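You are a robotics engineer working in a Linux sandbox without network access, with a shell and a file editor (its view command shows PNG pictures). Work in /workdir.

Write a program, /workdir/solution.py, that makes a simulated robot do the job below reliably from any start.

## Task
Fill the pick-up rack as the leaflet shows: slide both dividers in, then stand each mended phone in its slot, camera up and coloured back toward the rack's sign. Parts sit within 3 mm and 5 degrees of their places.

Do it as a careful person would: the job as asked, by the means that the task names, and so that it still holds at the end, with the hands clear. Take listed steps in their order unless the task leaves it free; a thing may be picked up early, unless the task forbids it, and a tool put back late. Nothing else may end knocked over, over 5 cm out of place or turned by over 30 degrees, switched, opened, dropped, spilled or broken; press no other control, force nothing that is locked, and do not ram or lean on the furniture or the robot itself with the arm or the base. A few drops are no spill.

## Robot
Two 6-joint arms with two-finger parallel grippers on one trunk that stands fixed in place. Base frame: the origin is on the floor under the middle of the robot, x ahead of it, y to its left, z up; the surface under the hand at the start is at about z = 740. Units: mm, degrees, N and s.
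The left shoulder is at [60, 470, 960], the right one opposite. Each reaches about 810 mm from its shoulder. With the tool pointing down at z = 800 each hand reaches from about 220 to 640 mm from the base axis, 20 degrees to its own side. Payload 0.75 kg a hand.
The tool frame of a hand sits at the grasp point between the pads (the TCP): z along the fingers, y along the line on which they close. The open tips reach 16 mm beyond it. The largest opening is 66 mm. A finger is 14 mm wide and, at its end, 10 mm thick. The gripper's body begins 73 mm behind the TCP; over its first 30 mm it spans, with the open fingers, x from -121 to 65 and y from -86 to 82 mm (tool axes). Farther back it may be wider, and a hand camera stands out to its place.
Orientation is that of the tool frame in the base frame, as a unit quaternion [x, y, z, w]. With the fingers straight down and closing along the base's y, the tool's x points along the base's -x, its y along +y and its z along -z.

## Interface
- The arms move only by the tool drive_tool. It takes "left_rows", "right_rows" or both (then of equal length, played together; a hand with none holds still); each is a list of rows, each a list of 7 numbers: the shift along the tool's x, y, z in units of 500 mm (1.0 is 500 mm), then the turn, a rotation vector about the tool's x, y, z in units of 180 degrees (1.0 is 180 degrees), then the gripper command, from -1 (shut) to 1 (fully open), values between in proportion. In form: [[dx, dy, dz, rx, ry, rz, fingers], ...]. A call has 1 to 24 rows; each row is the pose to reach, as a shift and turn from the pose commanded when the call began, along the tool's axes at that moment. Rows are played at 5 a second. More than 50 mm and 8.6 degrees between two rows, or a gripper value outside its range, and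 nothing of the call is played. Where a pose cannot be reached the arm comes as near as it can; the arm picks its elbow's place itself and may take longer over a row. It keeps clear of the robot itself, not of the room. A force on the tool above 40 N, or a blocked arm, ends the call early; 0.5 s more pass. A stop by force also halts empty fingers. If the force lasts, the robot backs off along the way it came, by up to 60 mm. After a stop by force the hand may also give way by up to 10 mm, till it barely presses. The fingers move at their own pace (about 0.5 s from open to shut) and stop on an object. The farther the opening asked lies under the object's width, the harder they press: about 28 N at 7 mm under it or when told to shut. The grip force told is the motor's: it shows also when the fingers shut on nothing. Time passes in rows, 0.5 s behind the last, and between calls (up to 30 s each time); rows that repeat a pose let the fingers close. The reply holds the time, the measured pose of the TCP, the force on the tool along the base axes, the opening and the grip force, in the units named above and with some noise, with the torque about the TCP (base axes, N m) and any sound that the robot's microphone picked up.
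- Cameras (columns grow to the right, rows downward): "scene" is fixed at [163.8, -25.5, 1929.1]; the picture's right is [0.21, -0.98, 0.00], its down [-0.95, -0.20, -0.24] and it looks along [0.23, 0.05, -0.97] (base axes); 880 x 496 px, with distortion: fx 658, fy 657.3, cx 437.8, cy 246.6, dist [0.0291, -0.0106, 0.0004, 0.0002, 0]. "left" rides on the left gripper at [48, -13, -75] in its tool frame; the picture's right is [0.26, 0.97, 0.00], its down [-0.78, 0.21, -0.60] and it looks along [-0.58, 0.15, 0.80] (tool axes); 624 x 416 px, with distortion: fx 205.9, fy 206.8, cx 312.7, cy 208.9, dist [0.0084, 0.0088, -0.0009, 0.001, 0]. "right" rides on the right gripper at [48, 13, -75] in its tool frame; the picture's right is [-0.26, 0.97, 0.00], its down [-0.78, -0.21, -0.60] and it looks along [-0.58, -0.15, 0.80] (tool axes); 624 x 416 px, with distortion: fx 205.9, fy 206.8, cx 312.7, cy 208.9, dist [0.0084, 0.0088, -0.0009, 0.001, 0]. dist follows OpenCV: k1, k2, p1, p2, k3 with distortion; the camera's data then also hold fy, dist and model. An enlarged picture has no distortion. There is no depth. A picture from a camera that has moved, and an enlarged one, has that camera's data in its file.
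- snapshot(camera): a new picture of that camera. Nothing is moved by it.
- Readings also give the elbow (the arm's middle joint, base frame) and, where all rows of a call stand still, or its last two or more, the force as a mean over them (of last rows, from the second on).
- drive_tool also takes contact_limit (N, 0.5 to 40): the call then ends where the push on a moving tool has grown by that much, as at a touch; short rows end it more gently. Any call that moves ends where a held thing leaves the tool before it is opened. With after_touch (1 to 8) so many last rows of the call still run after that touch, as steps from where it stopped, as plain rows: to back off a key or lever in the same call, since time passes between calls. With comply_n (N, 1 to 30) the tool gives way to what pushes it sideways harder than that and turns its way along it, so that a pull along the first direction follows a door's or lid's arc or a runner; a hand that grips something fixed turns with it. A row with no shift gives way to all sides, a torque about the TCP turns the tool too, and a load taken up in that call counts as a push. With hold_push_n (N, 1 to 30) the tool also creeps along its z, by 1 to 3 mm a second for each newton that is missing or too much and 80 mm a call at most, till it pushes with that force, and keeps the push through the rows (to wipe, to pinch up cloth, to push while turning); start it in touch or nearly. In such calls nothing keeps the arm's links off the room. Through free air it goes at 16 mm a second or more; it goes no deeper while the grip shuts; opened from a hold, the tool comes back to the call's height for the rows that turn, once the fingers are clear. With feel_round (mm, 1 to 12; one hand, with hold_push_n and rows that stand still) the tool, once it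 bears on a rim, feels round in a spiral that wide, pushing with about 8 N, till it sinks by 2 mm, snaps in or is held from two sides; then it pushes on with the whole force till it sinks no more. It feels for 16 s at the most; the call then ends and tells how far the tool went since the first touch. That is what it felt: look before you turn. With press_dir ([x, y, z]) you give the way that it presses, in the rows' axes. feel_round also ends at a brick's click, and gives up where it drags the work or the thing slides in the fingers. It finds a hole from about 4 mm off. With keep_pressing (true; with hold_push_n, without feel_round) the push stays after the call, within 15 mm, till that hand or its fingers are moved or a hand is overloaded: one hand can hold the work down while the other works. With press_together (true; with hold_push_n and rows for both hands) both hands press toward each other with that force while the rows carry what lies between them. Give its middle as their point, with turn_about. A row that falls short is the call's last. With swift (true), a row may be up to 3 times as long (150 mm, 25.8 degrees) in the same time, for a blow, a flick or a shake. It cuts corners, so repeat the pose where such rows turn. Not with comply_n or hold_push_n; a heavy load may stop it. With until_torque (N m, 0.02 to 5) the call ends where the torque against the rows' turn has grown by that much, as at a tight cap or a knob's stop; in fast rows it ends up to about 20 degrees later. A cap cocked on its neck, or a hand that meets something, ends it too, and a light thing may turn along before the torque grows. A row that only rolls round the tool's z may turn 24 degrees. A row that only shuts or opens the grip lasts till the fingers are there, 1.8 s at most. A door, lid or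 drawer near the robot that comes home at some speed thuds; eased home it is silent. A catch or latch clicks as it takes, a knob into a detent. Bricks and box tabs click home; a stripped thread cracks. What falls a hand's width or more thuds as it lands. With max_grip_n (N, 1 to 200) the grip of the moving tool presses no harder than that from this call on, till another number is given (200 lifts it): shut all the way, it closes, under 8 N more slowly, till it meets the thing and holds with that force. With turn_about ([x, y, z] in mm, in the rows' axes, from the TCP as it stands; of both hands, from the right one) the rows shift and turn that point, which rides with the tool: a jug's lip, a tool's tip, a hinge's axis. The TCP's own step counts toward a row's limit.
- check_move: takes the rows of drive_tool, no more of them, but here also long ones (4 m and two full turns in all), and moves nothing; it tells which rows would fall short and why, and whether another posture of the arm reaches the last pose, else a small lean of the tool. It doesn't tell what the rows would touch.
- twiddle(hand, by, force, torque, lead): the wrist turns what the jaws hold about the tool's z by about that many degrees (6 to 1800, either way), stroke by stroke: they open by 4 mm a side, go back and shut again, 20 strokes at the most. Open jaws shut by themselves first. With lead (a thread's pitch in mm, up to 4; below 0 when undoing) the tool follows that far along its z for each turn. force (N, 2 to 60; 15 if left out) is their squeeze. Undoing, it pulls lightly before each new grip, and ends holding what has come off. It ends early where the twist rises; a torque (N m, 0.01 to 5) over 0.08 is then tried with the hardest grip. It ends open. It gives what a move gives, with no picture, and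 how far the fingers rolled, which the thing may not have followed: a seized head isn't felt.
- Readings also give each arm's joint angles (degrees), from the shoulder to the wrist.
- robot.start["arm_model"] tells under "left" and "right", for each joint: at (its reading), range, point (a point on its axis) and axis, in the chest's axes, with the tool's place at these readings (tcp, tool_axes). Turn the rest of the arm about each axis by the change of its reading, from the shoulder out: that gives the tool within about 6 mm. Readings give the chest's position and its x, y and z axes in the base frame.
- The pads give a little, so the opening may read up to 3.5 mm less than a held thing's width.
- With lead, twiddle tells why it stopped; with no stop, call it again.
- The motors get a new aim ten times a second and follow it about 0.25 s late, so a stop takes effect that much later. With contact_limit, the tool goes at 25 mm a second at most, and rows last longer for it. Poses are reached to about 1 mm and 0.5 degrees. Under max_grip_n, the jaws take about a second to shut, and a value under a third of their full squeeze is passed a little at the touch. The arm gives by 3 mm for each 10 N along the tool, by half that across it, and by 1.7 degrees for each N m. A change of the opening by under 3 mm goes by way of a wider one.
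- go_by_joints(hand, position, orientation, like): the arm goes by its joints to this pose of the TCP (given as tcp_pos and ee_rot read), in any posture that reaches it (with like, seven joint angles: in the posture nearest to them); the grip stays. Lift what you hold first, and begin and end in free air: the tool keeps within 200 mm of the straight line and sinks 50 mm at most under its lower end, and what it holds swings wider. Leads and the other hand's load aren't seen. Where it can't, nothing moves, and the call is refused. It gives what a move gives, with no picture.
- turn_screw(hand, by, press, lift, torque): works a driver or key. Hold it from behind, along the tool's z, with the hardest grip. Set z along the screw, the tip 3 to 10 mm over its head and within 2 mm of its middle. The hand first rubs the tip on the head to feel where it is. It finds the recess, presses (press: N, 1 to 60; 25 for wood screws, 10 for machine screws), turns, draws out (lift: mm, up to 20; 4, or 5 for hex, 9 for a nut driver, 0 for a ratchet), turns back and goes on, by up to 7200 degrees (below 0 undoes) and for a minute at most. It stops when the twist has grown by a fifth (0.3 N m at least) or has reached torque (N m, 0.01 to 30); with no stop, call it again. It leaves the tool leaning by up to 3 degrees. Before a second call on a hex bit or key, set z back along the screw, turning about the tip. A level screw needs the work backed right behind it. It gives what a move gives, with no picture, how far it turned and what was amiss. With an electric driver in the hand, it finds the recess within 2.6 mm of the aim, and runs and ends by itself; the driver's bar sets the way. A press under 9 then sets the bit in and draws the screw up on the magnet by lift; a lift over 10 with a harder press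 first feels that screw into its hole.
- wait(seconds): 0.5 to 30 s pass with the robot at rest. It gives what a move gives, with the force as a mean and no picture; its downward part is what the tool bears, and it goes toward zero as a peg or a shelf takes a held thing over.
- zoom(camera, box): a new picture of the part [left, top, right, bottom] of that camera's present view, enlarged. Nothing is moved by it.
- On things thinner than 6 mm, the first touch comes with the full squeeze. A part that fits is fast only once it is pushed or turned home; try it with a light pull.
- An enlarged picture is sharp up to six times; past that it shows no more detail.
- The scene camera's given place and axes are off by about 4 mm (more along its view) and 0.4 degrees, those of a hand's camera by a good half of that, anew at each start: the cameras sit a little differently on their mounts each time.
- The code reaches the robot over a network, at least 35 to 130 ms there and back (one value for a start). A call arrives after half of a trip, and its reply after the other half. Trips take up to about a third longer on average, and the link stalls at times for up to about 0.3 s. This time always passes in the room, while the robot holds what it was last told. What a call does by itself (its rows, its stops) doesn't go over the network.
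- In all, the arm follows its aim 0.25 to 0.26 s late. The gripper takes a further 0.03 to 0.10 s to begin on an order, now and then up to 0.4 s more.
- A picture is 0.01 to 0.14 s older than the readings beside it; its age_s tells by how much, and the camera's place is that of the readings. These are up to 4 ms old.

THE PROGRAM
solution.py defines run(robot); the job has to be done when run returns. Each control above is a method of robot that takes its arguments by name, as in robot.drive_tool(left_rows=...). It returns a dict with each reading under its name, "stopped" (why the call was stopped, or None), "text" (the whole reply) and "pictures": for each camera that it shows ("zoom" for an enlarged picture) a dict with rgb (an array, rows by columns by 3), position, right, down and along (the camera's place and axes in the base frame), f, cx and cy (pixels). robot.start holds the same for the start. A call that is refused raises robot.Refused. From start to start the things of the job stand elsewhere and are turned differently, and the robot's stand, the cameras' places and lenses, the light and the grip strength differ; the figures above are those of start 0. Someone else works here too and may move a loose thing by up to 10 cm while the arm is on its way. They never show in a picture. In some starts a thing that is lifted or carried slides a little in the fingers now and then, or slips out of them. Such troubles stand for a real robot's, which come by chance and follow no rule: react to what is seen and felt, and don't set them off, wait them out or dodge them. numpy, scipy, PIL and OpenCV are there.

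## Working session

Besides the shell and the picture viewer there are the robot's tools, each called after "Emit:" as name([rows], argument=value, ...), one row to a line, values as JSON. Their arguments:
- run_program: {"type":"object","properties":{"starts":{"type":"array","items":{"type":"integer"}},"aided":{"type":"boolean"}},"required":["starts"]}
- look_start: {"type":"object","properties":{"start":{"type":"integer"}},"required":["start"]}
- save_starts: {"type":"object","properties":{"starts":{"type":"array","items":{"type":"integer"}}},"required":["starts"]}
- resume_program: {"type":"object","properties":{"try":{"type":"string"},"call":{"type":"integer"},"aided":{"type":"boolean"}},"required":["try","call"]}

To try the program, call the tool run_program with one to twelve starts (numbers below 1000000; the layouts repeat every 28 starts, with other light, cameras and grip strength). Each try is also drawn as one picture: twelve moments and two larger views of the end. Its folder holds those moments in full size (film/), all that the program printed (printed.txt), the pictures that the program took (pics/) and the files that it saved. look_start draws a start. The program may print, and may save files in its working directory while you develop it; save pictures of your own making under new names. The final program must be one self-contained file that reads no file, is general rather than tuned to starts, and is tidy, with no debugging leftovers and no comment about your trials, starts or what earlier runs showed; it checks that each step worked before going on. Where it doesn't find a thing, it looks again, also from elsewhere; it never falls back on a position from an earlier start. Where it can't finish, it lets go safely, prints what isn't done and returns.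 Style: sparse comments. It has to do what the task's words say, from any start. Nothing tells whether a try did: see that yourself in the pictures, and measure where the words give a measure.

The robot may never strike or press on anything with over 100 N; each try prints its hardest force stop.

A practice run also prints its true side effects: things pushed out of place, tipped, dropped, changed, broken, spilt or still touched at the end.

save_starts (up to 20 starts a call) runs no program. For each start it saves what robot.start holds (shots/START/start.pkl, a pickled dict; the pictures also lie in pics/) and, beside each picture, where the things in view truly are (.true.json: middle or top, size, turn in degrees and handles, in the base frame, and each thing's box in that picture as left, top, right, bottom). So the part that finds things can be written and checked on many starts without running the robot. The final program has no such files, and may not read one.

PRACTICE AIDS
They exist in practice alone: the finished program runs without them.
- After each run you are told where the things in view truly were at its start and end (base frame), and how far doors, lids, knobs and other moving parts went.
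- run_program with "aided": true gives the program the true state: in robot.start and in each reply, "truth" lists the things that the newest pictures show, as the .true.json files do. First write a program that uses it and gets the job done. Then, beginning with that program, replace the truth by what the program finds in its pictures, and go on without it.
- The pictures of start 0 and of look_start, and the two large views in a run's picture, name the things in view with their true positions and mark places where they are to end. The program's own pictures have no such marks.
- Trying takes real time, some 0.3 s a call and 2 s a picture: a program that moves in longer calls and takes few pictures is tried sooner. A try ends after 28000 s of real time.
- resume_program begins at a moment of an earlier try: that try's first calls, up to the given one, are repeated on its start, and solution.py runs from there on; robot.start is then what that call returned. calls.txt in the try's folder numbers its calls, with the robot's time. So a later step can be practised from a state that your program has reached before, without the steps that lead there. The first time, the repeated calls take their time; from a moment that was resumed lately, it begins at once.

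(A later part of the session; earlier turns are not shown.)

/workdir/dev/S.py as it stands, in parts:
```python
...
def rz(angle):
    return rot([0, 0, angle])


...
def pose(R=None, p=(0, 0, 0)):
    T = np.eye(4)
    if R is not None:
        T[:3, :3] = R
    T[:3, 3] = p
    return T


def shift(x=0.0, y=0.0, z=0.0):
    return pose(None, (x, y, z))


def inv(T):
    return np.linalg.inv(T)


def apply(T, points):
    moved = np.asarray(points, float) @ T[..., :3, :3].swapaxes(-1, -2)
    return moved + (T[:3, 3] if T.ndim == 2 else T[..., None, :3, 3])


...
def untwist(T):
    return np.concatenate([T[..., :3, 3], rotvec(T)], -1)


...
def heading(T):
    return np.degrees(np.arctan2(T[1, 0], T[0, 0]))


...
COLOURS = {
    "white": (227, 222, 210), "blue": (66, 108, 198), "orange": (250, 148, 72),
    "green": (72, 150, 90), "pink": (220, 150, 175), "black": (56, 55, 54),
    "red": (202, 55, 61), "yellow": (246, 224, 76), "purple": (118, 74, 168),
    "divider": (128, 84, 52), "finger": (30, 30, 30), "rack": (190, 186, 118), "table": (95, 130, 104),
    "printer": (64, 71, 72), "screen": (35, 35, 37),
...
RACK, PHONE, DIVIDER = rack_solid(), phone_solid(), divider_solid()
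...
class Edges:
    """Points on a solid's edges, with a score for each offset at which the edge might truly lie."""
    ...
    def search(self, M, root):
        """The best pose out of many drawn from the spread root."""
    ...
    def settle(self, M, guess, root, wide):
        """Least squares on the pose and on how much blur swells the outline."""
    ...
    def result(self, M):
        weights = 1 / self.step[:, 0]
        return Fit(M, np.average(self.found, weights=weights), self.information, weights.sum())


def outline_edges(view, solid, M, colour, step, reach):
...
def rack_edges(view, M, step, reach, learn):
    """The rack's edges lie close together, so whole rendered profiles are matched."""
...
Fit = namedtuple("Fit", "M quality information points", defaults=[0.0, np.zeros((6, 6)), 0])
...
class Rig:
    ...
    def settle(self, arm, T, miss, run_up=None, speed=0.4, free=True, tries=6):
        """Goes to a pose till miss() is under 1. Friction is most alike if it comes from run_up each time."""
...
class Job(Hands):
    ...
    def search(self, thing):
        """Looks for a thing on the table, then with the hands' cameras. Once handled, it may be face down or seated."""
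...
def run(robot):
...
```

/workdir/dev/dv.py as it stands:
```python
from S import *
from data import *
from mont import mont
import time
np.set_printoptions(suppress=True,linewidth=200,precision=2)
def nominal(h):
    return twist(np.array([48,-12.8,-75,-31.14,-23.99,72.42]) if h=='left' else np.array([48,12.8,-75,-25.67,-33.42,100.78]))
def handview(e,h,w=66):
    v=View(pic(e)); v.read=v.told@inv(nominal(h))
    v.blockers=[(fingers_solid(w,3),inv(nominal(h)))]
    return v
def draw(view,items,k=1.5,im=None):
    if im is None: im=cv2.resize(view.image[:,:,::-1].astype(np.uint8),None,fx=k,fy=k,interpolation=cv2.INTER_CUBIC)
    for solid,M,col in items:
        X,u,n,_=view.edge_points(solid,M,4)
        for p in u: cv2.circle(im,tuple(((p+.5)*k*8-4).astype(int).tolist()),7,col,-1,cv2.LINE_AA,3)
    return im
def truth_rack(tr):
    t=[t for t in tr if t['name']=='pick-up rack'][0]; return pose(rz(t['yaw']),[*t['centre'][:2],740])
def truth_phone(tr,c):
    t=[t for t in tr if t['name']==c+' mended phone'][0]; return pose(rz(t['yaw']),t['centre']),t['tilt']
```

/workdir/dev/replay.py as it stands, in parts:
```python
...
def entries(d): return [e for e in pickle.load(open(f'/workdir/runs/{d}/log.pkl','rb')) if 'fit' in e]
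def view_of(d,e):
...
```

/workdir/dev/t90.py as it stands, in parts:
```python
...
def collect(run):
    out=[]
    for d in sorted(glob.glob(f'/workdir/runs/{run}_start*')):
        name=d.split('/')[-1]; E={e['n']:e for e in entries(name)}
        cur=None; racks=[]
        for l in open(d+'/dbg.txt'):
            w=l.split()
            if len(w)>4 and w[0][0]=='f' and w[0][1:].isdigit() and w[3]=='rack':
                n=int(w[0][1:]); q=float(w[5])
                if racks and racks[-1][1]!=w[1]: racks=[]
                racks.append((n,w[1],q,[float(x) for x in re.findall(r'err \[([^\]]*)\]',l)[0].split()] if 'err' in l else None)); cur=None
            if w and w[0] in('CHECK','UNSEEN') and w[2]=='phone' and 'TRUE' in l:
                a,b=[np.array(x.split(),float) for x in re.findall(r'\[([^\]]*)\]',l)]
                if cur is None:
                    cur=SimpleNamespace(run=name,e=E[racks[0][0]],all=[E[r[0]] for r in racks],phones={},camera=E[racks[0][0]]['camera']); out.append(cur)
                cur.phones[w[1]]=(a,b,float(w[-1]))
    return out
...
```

View /workdir/pics/m.png

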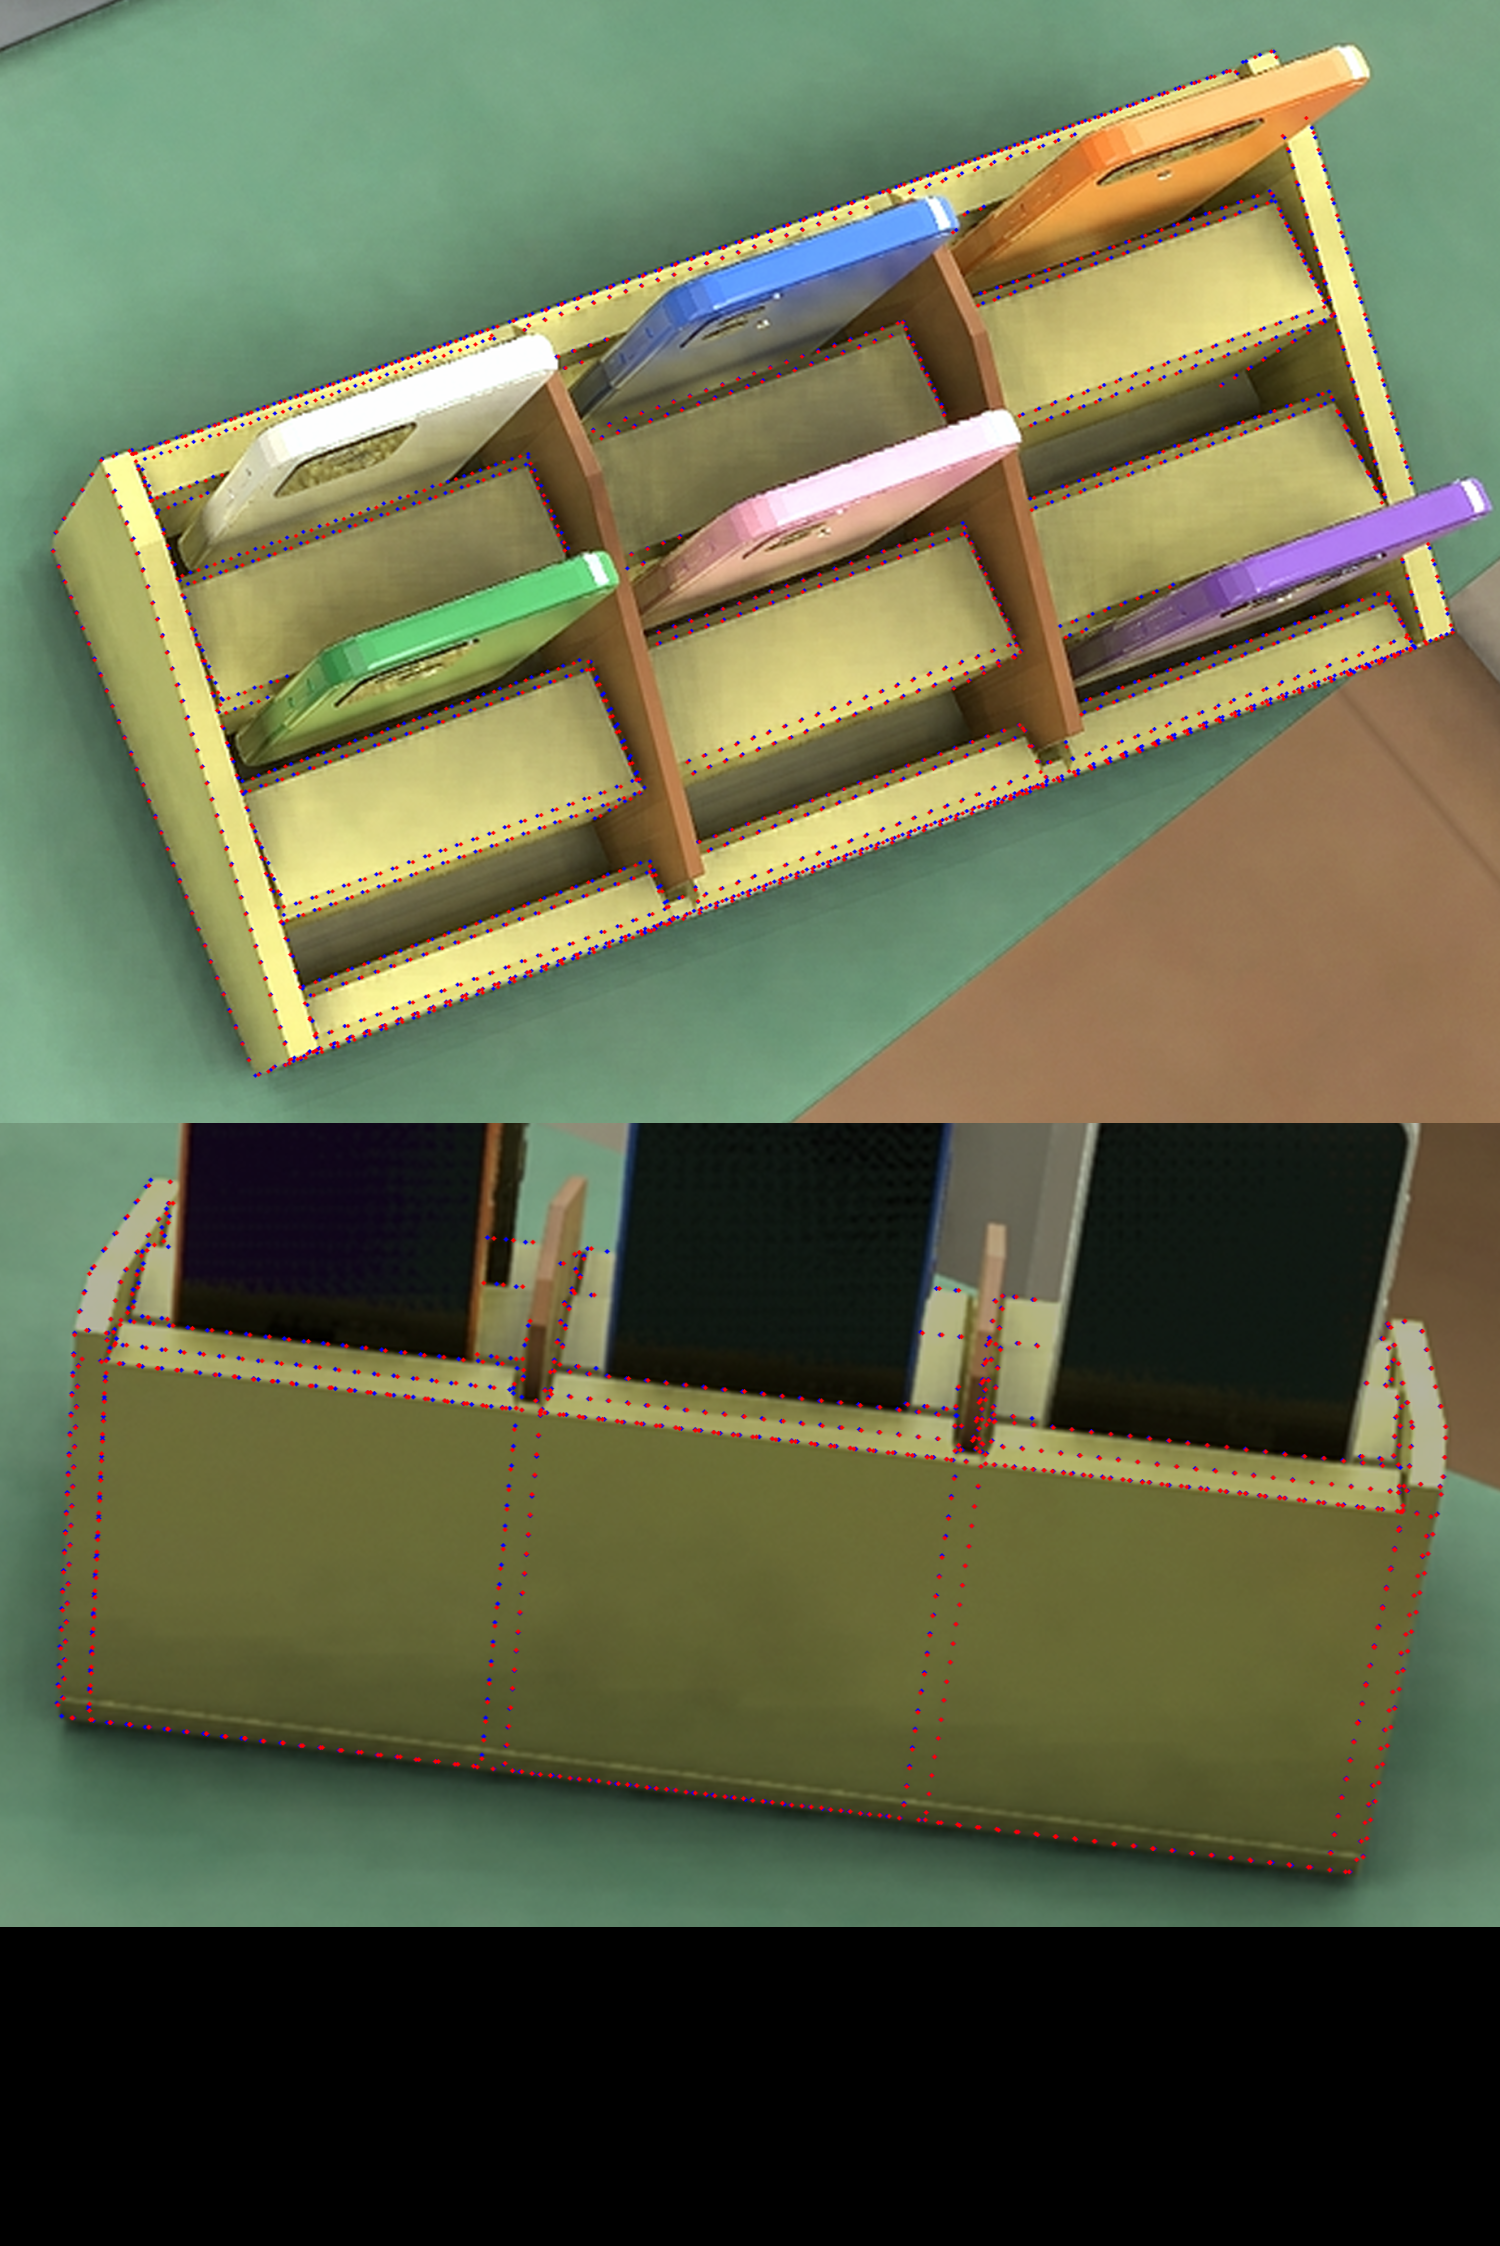

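```bash
cd /workdir/dev; cat > t98.py <<'E'
from replay import *
import S,sys
from multiprocessing import Pool
def f(x):
    d,e=x; v=view_of(d,e); guess,root=e['args']; M=e['fit'][0]
    ed=rack_edges(v,M,1,3,True)
    if ed is None: return None
    M0=ed.settle(M,guess,root,1.8); q0=ed.result(M0).quality
    for step,reach in (1.5,7),(1,5):
        ed=outline_edges(v,RACK,M,COLOURS['rack'],step,reach)
        if ed is None: return None
        M=ed.settle(ed.search(M,np.diag([1,2,.5,.05,.05,.4])) if step>1 else M,guess,root,1.5 if step>1 else reach/2)
    qs=ed.result(M).quality; ns=len(ed.X); Ms=M
    for _ in range(2):
        ed=rack_edges(v,M,1,3,True)
        if ed is None: return None
        M=ed.settle(M,guess,root,1.8)
    mid=shift(z=60)
    return q0,ed.result(M).quality,qs,ns,untwist(inv(M0@mid)@M@mid),untwist(inv(M@mid)@Ms@mid)
if __name__=='__main__':
    X=[(d,e) for d in sorted(x.split('/')[-1] for x in glob.glob('/workdir/runs/021_*')) for e in [e for e in entries(d) if isinstance(e['kind'],str) and e['kind']=='R' and e['camera']!='scene' and e['fit'][1]>.4][::2]]
    print(len(X))
    with Pool(2) as p: R=p.map(f,X,8)
    pickle.dump([(d,e['n'],r) for (d,e),r in zip(X,R)],open('r98.pkl','wb'))
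    print('none',sum(r is None for r in R))
    for d in sorted({d for d,e in X}):
        A=np.array([[*r[:4],*r[4],*r[5]] for (dd,e),r in zip(X,R) if dd==d and r])
        print(d,len(A),A[:,:4].mean(0),'sil-prof rms',np.sqrt((A[:,10:13]**2).mean(0)))
    for (d,e),r in zip(X,R):
        if r and np.linalg.norm(r[4][:3])>1: print(d,e['n'],np.round(r[:4],2),r[4].round(1))
E
OMP_NUM_THREADS=1 python3 t98.py
```

```text
310
none 0
021_start28 25 [  0.75   0.78   0.89 129.68] sil-prof rms [0.44 0.13 0.53]
021_start29 20 [  0.75   0.76   0.91 127.  ] sil-prof rms [0.68 0.21 0.7 ]
021_start30 31 [  0.67   0.67   0.87 163.74] sil-prof rms [0.43 0.23 0.59]
021_start32 22 [  0.74   0.77   0.9  117.14] sil-prof rms [0.63 0.24 0.64]
021_start33 30 [  0.68   0.68   0.9  114.33] sil-prof rms [0.39 0.23 0.74]
021_start34 24 [ 0.67  0.68  0.9  99.17] sil-prof rms [0.48 0.24 0.52]
021_start36 25 [  0.73   0.74   0.89 132.  ] sil-prof rms [0.41 0.25 0.76]
021_start37 25 [  0.67   0.69   0.92 119.52] sil-prof rms [0.4  0.22 0.75]
021_start38 29 [  0.7    0.71   0.91 135.17] sil-prof rms [0.48 0.2  1.14]
021_start39 26 [  0.73   0.73   0.88 135.92] sil-prof rms [0.69 0.25 0.66]
021_start40 27 [  0.64   0.65   0.91 128.26] sil-prof rms [0.48 0.29 1.02]
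021_start41 26 [  0.68   0.69   0.91 111.73] sil-prof rms [0.53 0.15 0.67]
021_start28 291 [ 0.78  0.8   0.93 83.  ] [ 0.9  0.3 -0.7  0.   0.1 -0.1]
021_start28 351 [ 0.6   0.74  0.93 95.  ] [-1.5  0.3 -0.6 -0.1 -0.  -0.2]
021_start28 355 [ 0.68  0.75  0.93 92.  ] [-2.6  0.9 -2.1 -0.2  0.1 -0.1]
021_start28 398 [ 0.65  0.71  0.87 83.  ] [-0.2  0.7 -1.7 -0.3  0.1 -0.1]
021_start28 402 [ 0.64  0.69  0.87 81.  ] [-1.6  1.  -1.9 -0.4 -0.1  0.2]
021_start28 530 [ 0.67  0.78  0.92 50.  ] [ 0.5  1.8  0.3 -0.   0.  -0.3]
021_start29 126 [  0.82   0.8    0.93 104.  ] [-0.2 -0.9 -0.5 -0.   0.2 -0.5]
021_start29 382 [  0.71   0.68   0.91 100.  ] [-3.1  0.   0.2 -0.   0.2  0. ]
021_start29 388 [ 0.63  0.75  0.9  78.  ] [-1.4  1.6 -1.5  0.4  0.3 -0.3]
021_start29 392 [ 0.58  0.68  0.88 75.  ] [-2.8  1.7 -1.7  0.2  0.  -0.2]
021_start30 29 [  0.43   0.21   0.38 236.  ] [-11.2  -0.5  -9.2  -1.    1.2  -0. ]
021_start30 615 [  0.54   0.62   0.86 131.  ] [ 1.1  0.4 -2.3 -0.2 -0.   0.1]
021_start30 619 [ 0.7   0.68  0.93 97.  ] [ 0.  -0.4 -1.7 -0.1  0.   0.1]
021_start30 625 [ 0.66  0.67  0.92 96.  ] [ 0.1 -0.4 -1.7 -0.3  0.1 -0. ]
021_start30 649 [  0.52   0.49   0.79 178.  ] [-0.   0.5 -1.5  0.7  0.  -0.1]
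021_start30 653 [  0.61   0.57   0.91 132.  ] [-0.4 -1.1 -2.7 -0.1  0.9 -0.5]
021_start30 657 [  0.59   0.55   0.9  132.  ] [ 0.2 -1.2 -2.7  0.   0.9 -0.6]
021_start30 758 [ 0.42  0.49  0.91 52.  ] [-2.4  1.5 -1.4 -0.2  0.1 -0.3]
021_start30 762 [ 0.51  0.61  0.87 51.  ] [ 0.1  1.5 -1.5 -0.2 -0.  -0.2]
021_start30 830 [  0.56   0.6    0.87 105.  ] [ 1.3  0.1 -0.2 -0.   0.   0.1]
021_start30 834 [  0.63   0.59   0.88 102.  ] [-5.2  0.2 -0.3 -0.1  0.1  0.2]
021_start32 245 [ 0.74  0.72  0.92 86.  ] [ 0.  -0.3 -1.1 -0.  -0.1 -0. ]
021_start32 333 [ 0.79  0.89  0.82 41.  ] [ 0.8  2.  -0.8  0.1  0.1 -0.4]
021_start32 339 [ 0.67  0.82  0.83 49.  ] [ 1.   1.9 -0.8  0.1  0.1 -0.6]
021_start32 382 [ 0.45  0.77  0.92 47.  ] [-2.8  0.8 -1.4  0.2 -0.  -0.4]
021_start32 390 [ 0.53  0.68  0.91 50.  ] [-0.1  1.  -1.2  0.3 -0.   0.2]
021_start33 182 [  0.65   0.56   0.91 120.  ] [ 0.3 -0.7 -1.8  0.3 -0.2  0.1]
021_start33 188 [ 0.68  0.67  0.93 87.  ] [-0.2  0.1 -1.8 -0.7  0.1 -0.2]
021_start33 215 [  0.5    0.45   0.88 123.  ] [ 1.8 -0.4 -1.2  0.1 -0.3  0.1]
021_start33 221 [ 0.65  0.65  0.93 89.  ] [ 0.  -0.1 -1.4 -0.5 -0.2 -0.1]
021_start33 300 [ 0.55  0.57  0.85 43.  ] [-1.9 -0.1  0.2  0.1  0.5  0.2]
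021_start33 304 [ 0.53  0.62  0.86 42.  ] [-1.5  0.9 -1.3  0.2  0.  -0.1]
021_start33 308 [ 0.54  0.63  0.83 46.  ] [ 1.9  0.7 -1.3  0.6 -0.1 -0.1]
021_start33 312 [ 0.56  0.64  0.85 43.  ] [-2.   0.1 -1.1  0.3  0.   0.6]
021_start33 348 [ 0.54  0.47  0.87 71.  ] [ 2.4  0.1  0.4  0.1 -0.2  0.1]
021_start33 352 [ 0.48  0.63  0.93 46.  ] [-0.3  0.6 -1.1  0.4 -0.1 -0.2]
021_start33 356 [ 0.54  0.58  0.93 44.  ] [-0.4  0.5 -1.1  0.5  0.  -0.2]
021_start33 563 [ 0.59  0.51  0.74 49.  ] [ 1.7 -0.8 -0.4  0.  -0.   1.3]
021_start33 567 [ 0.6   0.6   0.81 46.  ] [ 0.6  1.1 -0.7  0.1  0.1 -0.6]
021_start33 575 [ 0.59  0.53  0.81 45.  ] [-1.   0.7 -0.6  0.2 -0.1 -0.3]
021_start34 212 [ 0.71  0.64  0.9  99.  ] [-1.  -1.  -2.3  0.3 -0.1 -0.1]
021_start34 218 [ 0.76  0.77  0.92 75.  ] [ 1.3  0.  -1.6 -0.2 -0.1 -0. ]
021_start34 364 [ 0.55  0.5   0.83 62.  ] [ 2.   0.1 -0.2 -0.1  0.   0.1]
021_start34 372 [ 0.42  0.51  0.92 36.  ] [-2.7 -0.5  0.3  0.   0.  -0.7]
021_start34 380 [ 0.43  0.42  0.92 36.  ] [-4.1 -0.3 -0.3  0.  -0.  -0.4]
021_start34 453 [ 0.36  0.37  0.84 36.  ] [-1.9 -0.   0.  -0.   0.1  0. ]
021_start34 461 [ 0.5   0.53  0.9  40.  ] [ 4.7 -0.2 -0.4  0.  -0.5  0.1]
021_start36 140 [  0.62   0.67   0.88 112.  ] [-2.2 -0.   0.1 -0.  -0.1  0. ]
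021_start36 144 [  0.62   0.62   0.85 108.  ] [ 1.4 -0.1 -0.2 -0.   0.   0. ]
021_start36 148 [  0.61   0.61   0.77 118.  ] [ 1.1 -0.1 -0.3  0.   0.  -0. ]
021_start36 444 [ 0.6   0.71  0.92 69.  ] [-1.8  0.5 -0.5  0.1 -0.2 -0.4]
021_start36 448 [ 0.64  0.79  0.9  67.  ] [-1.7  1.3 -0.9  0.3  0.1 -1. ]
021_start37 253 [  0.69   0.67   0.93 127.  ] [ 0.3 -0.9 -2.1  0.5 -0.2  0.1]
021_start37 259 [ 0.69  0.66  0.93 90.  ] [-0.  -0.2 -1.3 -0.2  0.  -0. ]
021_start37 381 [ 0.55  0.62  0.87 45.  ] [-0.1  1.2 -1.2 -0.1  0.  -0.1]
021_start37 418 [ 0.63  0.6   0.94 59.  ] [ 2.7 -0.   0.2  0.  -0.2 -0. ]
021_start37 422 [ 0.52  0.6   0.94 39.  ] [ 0.8  0.2 -1.2 -0.2  0.2 -1.3]
021_start37 430 [ 0.53  0.61  0.89 38.  ] [-0.9  2.2  0.3 -0.2 -0.   0.2]
021_start37 434 [ 0.44  0.5   0.94 36.  ] [-0.8  0.7 -1.5 -0.3  0.2 -1. ]
021_start38 113 [  0.63   0.6    0.75 299.  ] [ 5.3  0.   0.1  0.   0.1 -0. ]
021_start38 587 [  0.59   0.57   0.91 131.  ] [ 0.4 -0.7 -2.8 -0.   0.   0. ]
021_start38 593 [ 0.71  0.69  0.93 96.  ] [ 0.4 -0.1 -1.4 -0.5 -0.2  0. ]
021_start38 623 [  0.59   0.57   0.93 127.  ] [ 0.1 -0.6 -2.8 -0.2 -0.2  0. ]
021_start38 663 [ 0.61  0.69  0.92 98.  ] [-0.2  0.3 -1.   0.1  0.  -0.3]
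021_start38 904 [ 0.56  0.67  0.92 81.  ] [ 5.1  1.8 -2.3 -0.2  0.2  0. ]
021_start38 908 [ 0.54  0.6   0.84 52.  ] [ 4.9  1.5 -1.9 -0.2  0.1 -0.1]
021_start38 912 [ 0.42  0.5   0.91 46.  ] [-1.   1.3 -2.1 -0.4  0.2 -0.3]
021_start38 971 [ 0.55  0.58  0.92 79.  ] [ 1.9 -1.   0.   0.1  0.1 -1.2]
021_start38 979 [ 0.55  0.61  0.93 76.  ] [ 3.  -0.6 -0.1  0.1  0.  -0.9]
021_start39 262 [  0.57   0.57   0.69 173.  ] [ 0.1 -0.6 -1.6  0.3 -0.1  0.1]
021_start39 403 [ 0.77  0.86  0.93 78.  ] [ 0.2  1.3 -1.1  0.1  0.4  0.2]
021_start39 409 [ 0.82  0.88  0.92 78.  ] [ 0.2  1.4 -1.1  0.2  0.3  0.2]
021_start39 516 [ 0.55  0.49  0.84 68.  ] [-2.   0.   0.3  0.  -0.1 -0. ]
021_start40 90 [  0.59   0.62   0.93 131.  ] [-0.3 -0.5 -1.6  0.   0.2 -0.1]
021_start40 96 [  0.64   0.59   0.92 102.  ] [-0.1 -0.9 -1.7 -0.1  0.3 -0.3]
021_start40 118 [  0.61   0.59   0.87 121.  ] [-0.1 -1.  -2.6 -0.1  0.2 -0.1]
021_start40 122 [  0.61   0.59   0.88 115.  ] [ 1.1 -0.9 -2.4 -0.2  0.1 -0.1]
021_start40 126 [  0.62   0.59   0.87 118.  ] [ 0.4 -1.  -2.5 -0.2  0.1 -0. ]
021_start40 130 [  0.61   0.58   0.88 114.  ] [-0.1 -0.8 -2.4 -0.3  0.3 -0.1]
021_start40 189 [  0.52   0.67   0.94 104.  ] [-0.4  0.6 -1.5  0.6  0.2 -0.1]
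021_start40 290 [  0.63   0.65   0.93 124.  ] [ 0.6 -1.1 -2.9  0.5 -0.4  0.2]
021_start40 335 [ 0.56  0.6   0.91 79.  ] [ 2.7  0.  -0.1  0.1 -0.   0. ]
021_start40 377 [ 0.56  0.67  0.93 97.  ] [-5.5 -0.1  0.5  0.   0.4  0. ]
021_start40 432 [ 0.6   0.59  0.86 38.  ] [-1.4 -0.  -0.1 -0.   0.2  0.2]
021_start41 95 [  0.84   0.79   0.89 240.  ] [-2.7  0.   0.2  0.  -0.3  0.1]
021_start41 215 [ 0.66  0.71  0.91 93.  ] [-0.8  0.2 -0.9 -0.3 -0.  -0. ]
021_start41 312 [  0.69   0.66   0.87 111.  ] [ 0.1 -0.3 -1.1  0.2 -0.2  0.2]
021_start41 318 [ 0.76  0.8   0.91 94.  ] [ 0.3 -0.1 -1.5 -0.1  0.1 -0. ]
021_start41 359 [ 0.48  0.48  0.86 50.  ] [ 4.4  1.6 -2.  -0.3 -0.1 -0. ]
021_start41 363 [ 0.42  0.43  0.82 48.  ] [ 0.1  1.8 -1.7 -0.4  0.2  0. ]
021_start41 368 [ 0.4   0.38  0.85 47.  ] [ 0.6  1.9 -1.8 -0.5  0.2 -0. ]
021_start41 408 [ 0.54  0.51  0.89 55.  ] [ 2.6  2.  -3.4 -0.1  0.1  0.3]
021_start41 412 [ 0.44  0.5   0.89 49.  ] [-2.3  1.2 -1.8 -0.3  0.1 -0.5]
021_start41 420 [ 0.55  0.58  0.91 44.  ] [-0.1  1.5 -1.9 -0.3 -0.  -0.1]
021_start41 424 [ 0.54  0.61  0.88 45.  ] [-0.1  1.4 -1.9 -0.2 -0.  -0.1]
```

```bash
cd /workdir/dev; cat > t99.py <<'E'
# rack fits of the hand camera, judged by where they put the held phone
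from replay import *
import S,sys,re,os
from multiprocessing import Pool
def collect():
    out=[]
    for d in sorted(glob.glob('/workdir/runs/021_start*')):
        name=d.split('/')[-1]; E={e['n']:e for e in entries(name)}; ph=[]; step=''; used=None
        for l in open(d+'/dbg.txt'):
            w=l.split()
            if l.startswith(' > '): step=w[1]
            if w and w[0] in('line','go'): ph=[]
            if len(w)>4 and w[0][0]=='f' and w[0][1:].isdigit() and w[2]=='right' and 'err' in l and step in('insert','seat'):
                e=E[int(w[0][1:])]; err=np.array(re.findall(r'err \[([^\]]*)\]',l)[0].split(),float); T=e['T']@e['fit'][0]
                if w[4]=='phone': ph.append((e,T[:3,3]-err))
                elif w[3]=='rack' and len(ph)>=2 and used!=e['call']:
                    used=e['call']; a,b=ph[0][0]['fit'][1],ph[1][0]['fit'][1]
                    p,tp=ph[1] if b>max(a+.04,.7*a+.25) else ph[0]
                    yaw=round(heading(T)-float(w[w.index('yaw')+1])); R=pose(rz(yaw),[*(apply(T,[0,0,48.5])-err)[:2].round(),740])
                    out.append(SimpleNamespace(run=name,e=e,P=p['fit'][0],true=apply(inv(R),tp.round()),step=step))
    return out
def sil_stage(v,M,guess,root):
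    for step,reach in (1.5,7),(1,5):
        ed=outline_edges(v,RACK,M,COLOURS['rack'],step,reach)
        if ed is None: return M
        M=ed.settle(ed.search(M,np.diag([1,2,.5,.05,.05,.4])) if step>1 else M,guess,root,1.5 if step>1 else reach/2)
    return M
def join(a,b,k=1):
    if b is None or a is None: return a
    return Edges(a.view,*[np.concatenate([getattr(a,n)]+k*[getattr(b,n)]) for n in('X','u','n','rim','scores','step')])
def prof(v,M,guess,root,stages,k=0):
    for step,reach in stages:
        ed=rack_edges(v,M,step,reach,step<2)
        if ed is None: return Fit(guess)
        if k: ed=join(ed,outline_edges(v,RACK,M,COLOURS['rack'],step,reach),k)
        M=ed.settle(M,guess,root,reach*.6)
    return ed.result(M)
ALL=((2.5,6),(1.6,5),(1,5),(1,3))
def methods(c):
    v=view_of(c.run,c.e); guess,root=c.e['args']; A=Fit(*c.e['fit'])
    Ms=sil_stage(v,A.M,guess,root)
    r=dict(guess=Fit(guess),A=A,S=Fit(Ms),B=prof(v,Ms,guess,root,ALL[3:]),J1=prof(v,guess,guess,root,ALL,1),J3=prof(v,guess,guess,root,ALL,3),SJ=prof(v,Ms,guess,root,ALL[3:],2))
    return {k:(apply(inv(f.M),c.P[:3,3])-c.true,f.quality) for k,f in r.items()}
def show(C,R):
    for k in R[0]:
        for step in 'insert','seat':
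            E=np.array([r[k][0] for c,r in zip(C,R) if c.step==step]); m=np.median(E,0)
            print('%-6s %-6s n %d med %s rms %s p95 %s q %.2f'%(k,step,len(E),m,np.sqrt((np.clip(E-m,-4,4)**2).mean(0)),np.percentile(abs(E-m),95,axis=0),np.mean([r[k][1] for c,r in zip(C,R) if c.step==step])))
if __name__=='__main__':
    C=collect(); C=[c for c in C if c.e['fit'][1]>.36]; pickle.dump(C,open('held.pkl','wb')); print(len(C))
    with Pool(2) as p: R=p.map(methods,C,8)
    show(C,R); pickle.dump(R,open('r99.pkl','wb'))
E
time OMP_NUM_THREADS=1 python3 t99.py
```

```text
400
guess  insert n 114 med [ 0.07  0.82 -0.99] rms [1.47 1.47 1.77] p95 [4.22 3.46 6.73] q 0.00
guess  seat   n 286 med [ 0.39  0.64 -1.15] rms [1.66 1.28 1.58] p95 [4.49 2.41 5.37] q 0.00
A      insert n 114 med [ 0.31  0.38 -1.99] rms [1.52 1.39 1.93] p95 [4.97 2.92 6.87] q 0.71
A      seat   n 286 med [ 0.35  0.67 -2.26] rms [1.71 1.18 1.77] p95 [4.85 2.46 5.46] q 0.70
S      insert n 114 med [ 0.13  0.65 -1.14] rms [1.45 1.16 1.69] p95 [4.03 1.73 6.23] q 0.00
S      seat   n 286 med [ 0.27  0.44 -1.35] rms [1.54 1.09 1.58] p95 [4.38 2.03 5.5 ] q 0.00
B      insert n 114 med [ 0.2   0.5  -1.66] rms [1.46 1.22 1.75] p95 [4.17 2.73 6.14] q 0.72
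B      seat   n 286 med [ 0.28  0.49 -1.69] rms [1.54 1.09 1.65] p95 [4.56 2.3  5.4 ] q 0.72
J1     insert n 114 med [ 0.3   0.46 -1.71] rms [1.51 1.18 1.68] p95 [5.14 2.08 6.04] q 0.76
J1     seat   n 286 med [ 0.31  0.59 -1.91] rms [1.53 1.11 1.72] p95 [4.42 2.4  5.62] q 0.75
J3     insert n 114 med [ 0.32  0.53 -1.64] rms [1.51 1.22 1.7 ] p95 [5.02 2.76 5.86] q 0.81
J3     seat   n 286 med [ 0.27  0.58 -1.86] rms [1.51 1.1  1.72] p95 [4.54 2.39 5.7 ] q 0.80
SJ     insert n 114 med [ 0.18  0.5  -1.53] rms [1.45 1.21 1.69] p95 [4.15 2.74 5.8 ] q 0.79
SJ     seat   n 286 med [ 0.3   0.52 -1.72] rms [1.51 1.08 1.61] p95 [4.56 2.23 5.54] q 0.79
real	2m36.933s
user	4m51.423s
sys	0m1.726s
```

```bash
cd /workdir/dev; python3 - <<'E'
from t99 import *
C=pickle.load(open('held.pkl','rb')); R=pickle.load(open('r99.pkl','rb'))
for r in sorted({c.run for c in C}):
    E=np.array([x['S'][0] for c,x in zip(C,R) if c.run==r]); print(r,len(E),np.median(E,0),E.std(0))
for c,x in zip(C,R):
    if abs(x['S'][0]-[.2,.5,-1.3]).max()>3.2: print(c.run[-2:],c.e['n'],c.step,x['S'][0].round(1),x['A'][0].round(1),c.true.round(1))
E
```

```text
021_start28 35 [-0.69  1.14 -0.94] [1.55 0.59 1.49]
021_start29 29 [-0.43 -0.06 -1.14] [0.89 0.59 1.39]
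021_start30 34 [ 0.31 -0.27 -1.61] [1.56 5.24 1.11]
021_start32 31 [ 0.02  0.64 -1.4 ] [ 30.33 197.82  34.35]
021_start33 36 [ 1.06  0.56 -0.43] [0.84 0.73 2.04]
021_start34 33 [ 0.33  1.08 -1.44] [1.27 0.73 0.68]
021_start36 32 [-0.04  0.08 -1.08] [2.25 0.55 2.72]
021_start37 31 [ 0.62  0.53 -1.47] [1.41 0.58 2.61]
021_start38 36 [-0.53  0.73 -1.1 ] [ 93.7  118.42  37.25]
021_start39 34 [ 0.66  0.6  -1.65] [1.9  0.43 0.99]
021_start40 31 [ 0.17 -0.42 -1.07] [0.92 0.51 0.91]
021_start41 38 [ 0.39  0.49 -1.33] [1.56 0.62 0.92]
28 461 insert [-3.4  0.9  0.4] [-3.8  1.1  0.7] [ 84.4 -39.  151. ]
28 464 seat [-4.1  1.3  0.1] [-4.5  1.3  0.5] [ 87.9 -39.5  75. ]
28 575 insert [-0.5  1.1  2.1] [-0.6  1.3  0.5] [-86.1 -40.1 148. ]
28 578 seat [-1.   1.3  2.7] [-0.4  1.3  1.7] [-81.2 -41.2  75. ]
28 581 seat [-1.3  1.3  3.3] [-1.1  1.   2.8] [-81.7 -42.5  70. ]
30 143 insert [  0.3 -11.4  -2.5] [  0.  -11.4  -2.4] [ -2.3  53.6 183. ]
30 147 seat [  0.1 -13.7  -3.5] [ -0.2 -13.6  -3.4] [  0.7  56.4 118. ]
30 150 seat [  0.3 -15.4  -4.3] [  0.1 -15.2  -4.3] [  1.1  57.8 110. ]
30 153 seat [  0.3 -15.5  -4.5] [  0.2 -15.3  -4.5] [  0.2  57.3 111. ]
30 156 seat [  1.  -16.2  -4.3] [  0.8 -16.1  -4.3] [  0.2  57.3 111. ]
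30 695 insert [-3.1 -0.5 -1.5] [-3.3  0.3 -1.6] [-81.9   0.6 174. ]
30 757 seat [ 4.6 -0.8 -1.8] [-0.2  0.1 -4. ] [ 83.6 -39.4  81. ]
30 765 seat [ 4.6 -0.5 -1.6] [ 4.4  0.7 -3.3] [ 79.6 -40.5  72. ]
32 242 insert [ -71.4 -673.2  152. ] [ -71.  -674.   149.2] [ 66.6 671.3  15. ]
32 245 seat [ -66.7 -669.7   83.2] [ -65.8 -670.    81.8] [ 66.6 671.3  15. ]
32 248 seat [ -66.1 -671.5   72.2] [ -66.4 -671.8   71.2] [ 66.6 671.3  15. ]
32 584 insert [-84.3 -38.7  62.3] [-84.4 -38.8  62. ] [-0.8 -1.8 88. ]
32 587 seat [-83.4 -38.4 -10.4] [-83.4 -38.4 -10.8] [-0.8 -1.8 88. ]
32 590 seat [-83.3 -38.2 -17.2] [-83.3 -38.3 -17.5] [-0.8 -1.8 88. ]
33 558 insert [0.7 1.5 4.8] [1.6 1.9 1.8] [ 86.2 -41.7 134. ]
33 562 seat [-0.4  2.2  3.8] [-0.8  2.7  1.9] [ 82.1 -42.6  75. ]
33 566 seat [-1.   2.4  4.1] [0.5 3.1 2.5] [ 85.4 -41.1  70. ]
33 570 seat [-0.2  2.2  4.2] [0.3 2.8 2.3] [ 83.1 -40.9  70. ]
33 574 seat [-0.2  2.7  4. ] [0.  3.4 1.9] [ 83.1 -40.9  70. ]
34 465 seat [ 4.8  1.1 -1.1] [ 4.7  1.4 -0.5] [ 78.5 -42.3  72. ]
36 143 seat [-6.7 -0.8 -0.5] [-6.3 -0.4 -1. ] [  9.4  41.5 112. ]
36 147 seat [-7.8 -0.2 -1.2] [-6.6 -0.2 -2.1] [  7.8  40.3 107. ]
36 255 insert [ 0.1  1.5 -9.4] [ 0.4  2.  -9.6] [ 80.4  -3.4 173. ]
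36 258 seat [ 0.6  1.2 -9.1] [ 0.9  1.7 -9.4] [ 82.2  -0.8 102. ]
36 261 seat [ 1.   0.8 -8.6] [ 1.2  1.3 -8.8] [82.2 -0.8 94. ]
36 376 seat [ 3.5  0.4 -2.1] [ 3.3  0.4 -2.1] [ 78.6 -41.8  71. ]
36 379 seat [ 3.7  0.2 -1.6] [ 3.8  0.2 -1.8] [ 78.6 -41.8  71. ]
36 532 insert [-1.   0.4 -5.6] [-1.   0.6 -5.9] [-84.6 -41.7 149. ]
36 535 seat [-0.6  0.5 -4.9] [ 0.1  0.6 -5.3] [-82.2 -40.   83. ]
36 539 seat [-1.6  0.6 -4.9] [-1.8  0.7 -5.9] [-84.4 -40.3  73. ]
36 542 seat [-0.9 -0.1 -5.8] [-0.2 -0.1 -6. ] [-82.8 -39.1  76. ]
37 107 seat [-0.4  1.3  2.3] [-0.1  1.2  2.3] [ 83.6  39.5 111. ]
37 329 insert [-1.2  1.3 -8.6] [-1.5  1.6 -9.9] [-80.9  -1.4 176. ]
37 332 seat [-1.3  1.  -9.3] [ -1.    1.5 -10.6] [-81.7  -2.1 105. ]
37 336 seat [-1.4  0.2 -9.1] [ -1.5   0.7 -10. ] [-81.6  -0.7  97. ]
37 429 seat [ 6.5 -0.2 -1. ] [ 0.7  2.2 -0.5] [ -6.3 -40.   71. ]
38 266 insert [-1.6  1.2  3.1] [0.1 0.9 1.6] [  1.3  38.9 177. ]
38 269 seat [-0.3  1.1  2.9] [0.5 1.  2.4] [ -0.9  39.  109. ]
38 304 insert [ 298.8 -377.3  165.3] [ 298.7 -377.6  165.2] [-381.1  415.9   15. ]
38 307 seat [ 297.3 -376.1   98.1] [ 297.4 -376.    96.2] [-381.1  415.9   15. ]
38 310 seat [ 295.5 -375.2   91.3] [ 295.5 -375.2   91. ] [-381.1  415.9   15. ]
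38 313 seat [ 298.  -375.7   91.9] [ 298.2 -375.6   90. ] [-381.1  415.9   15. ]
38 662 seat [-2.7  2.3 -4.7] [-3.5  3.6 -7.1] [-83.4  -2.1 100. ]
38 666 seat [-4.3  2.1 -3.8] [-3.4  2.4 -4.7] [-78.9  -2.3  92. ]
38 670 seat [-3.   1.6 -5.4] [-2.1  2.3 -6.9] [-80.6  -0.9  90. ]
38 970 seat [-3.1  0.7 -1.7] [-0.7  1.7 -3. ] [-83.3 -41.5  79. ]
38 1406 insert [ 8.1 -4.3  5.6] [ 8.7 -4.7  4.5] [ 77.5  47.4 162. ]
38 1409 insert [2.6 0.9 2.2] [2.7 0.3 1.8] [ 64.4  39.4 180. ]
38 1412 insert [-3.1  1.3  1.9] [-2.7  1.2  1.3] [ 65.4  36.6 180. ]
38 1415 insert [-4.9  1.3 -2.7] [-4.5  1.2 -3.3] [ 69.8  39.2 173. ]
38 1432 insert [-1.   1.6 -5.9] [-0.9  1.4 -9.5] [ 85.   38.4 184. ]
38 1435 seat [-0.8  0.7 -7.4] [-0.8  0.7 -7.9] [ 81.8  38.3 120. ]
38 1438 seat [-0.4  1.1 -7.1] [-0.2  0.6 -9.5] [ 80.9  38.  109. ]
38 1441 seat [-0.6  0.7 -6.8] [-0.4  0.2 -9.1] [ 80.6  38.9 110. ]
38 1444 seat [-0.7  1.7 -7.5] [-0.5  1.6 -8.8] [ 80.9  38.  111. ]
39 515 insert [ 7.2  0.4 -3. ] [ 6.5 -0.  -4. ] [ -7.7 -38.6 174. ]
39 519 seat [ 7.2 -0.2 -2.8] [ 5.5  0.  -3.3] [ -7.4 -39.6  80. ]
39 523 seat [ 3.5  0.5 -3. ] [ 5.1  0.6 -3.2] [ -3.9 -40.7  73. ]
41 363 seat [ 4.6 -0.7 -0.9] [ 4.4  0.9 -2.4] [ 77. -41.  71.]
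41 367 seat [ 4.9 -0.3 -1. ] [ 4.   1.6 -2.6] [ 76. -42.  71.]
41 411 seat [ 3.7  0.1 -1.4] [ 4.9  1.3 -3.4] [ -4. -41.  78.]
41 415 seat [ 3.8  0.2 -1.7] [-2.2  2.4 -1.1] [ -6. -42.  72.]
41 419 seat [-3.1  1.  -1.9] [-0.1  2.4 -3.5] [  2. -42.  71.]
```

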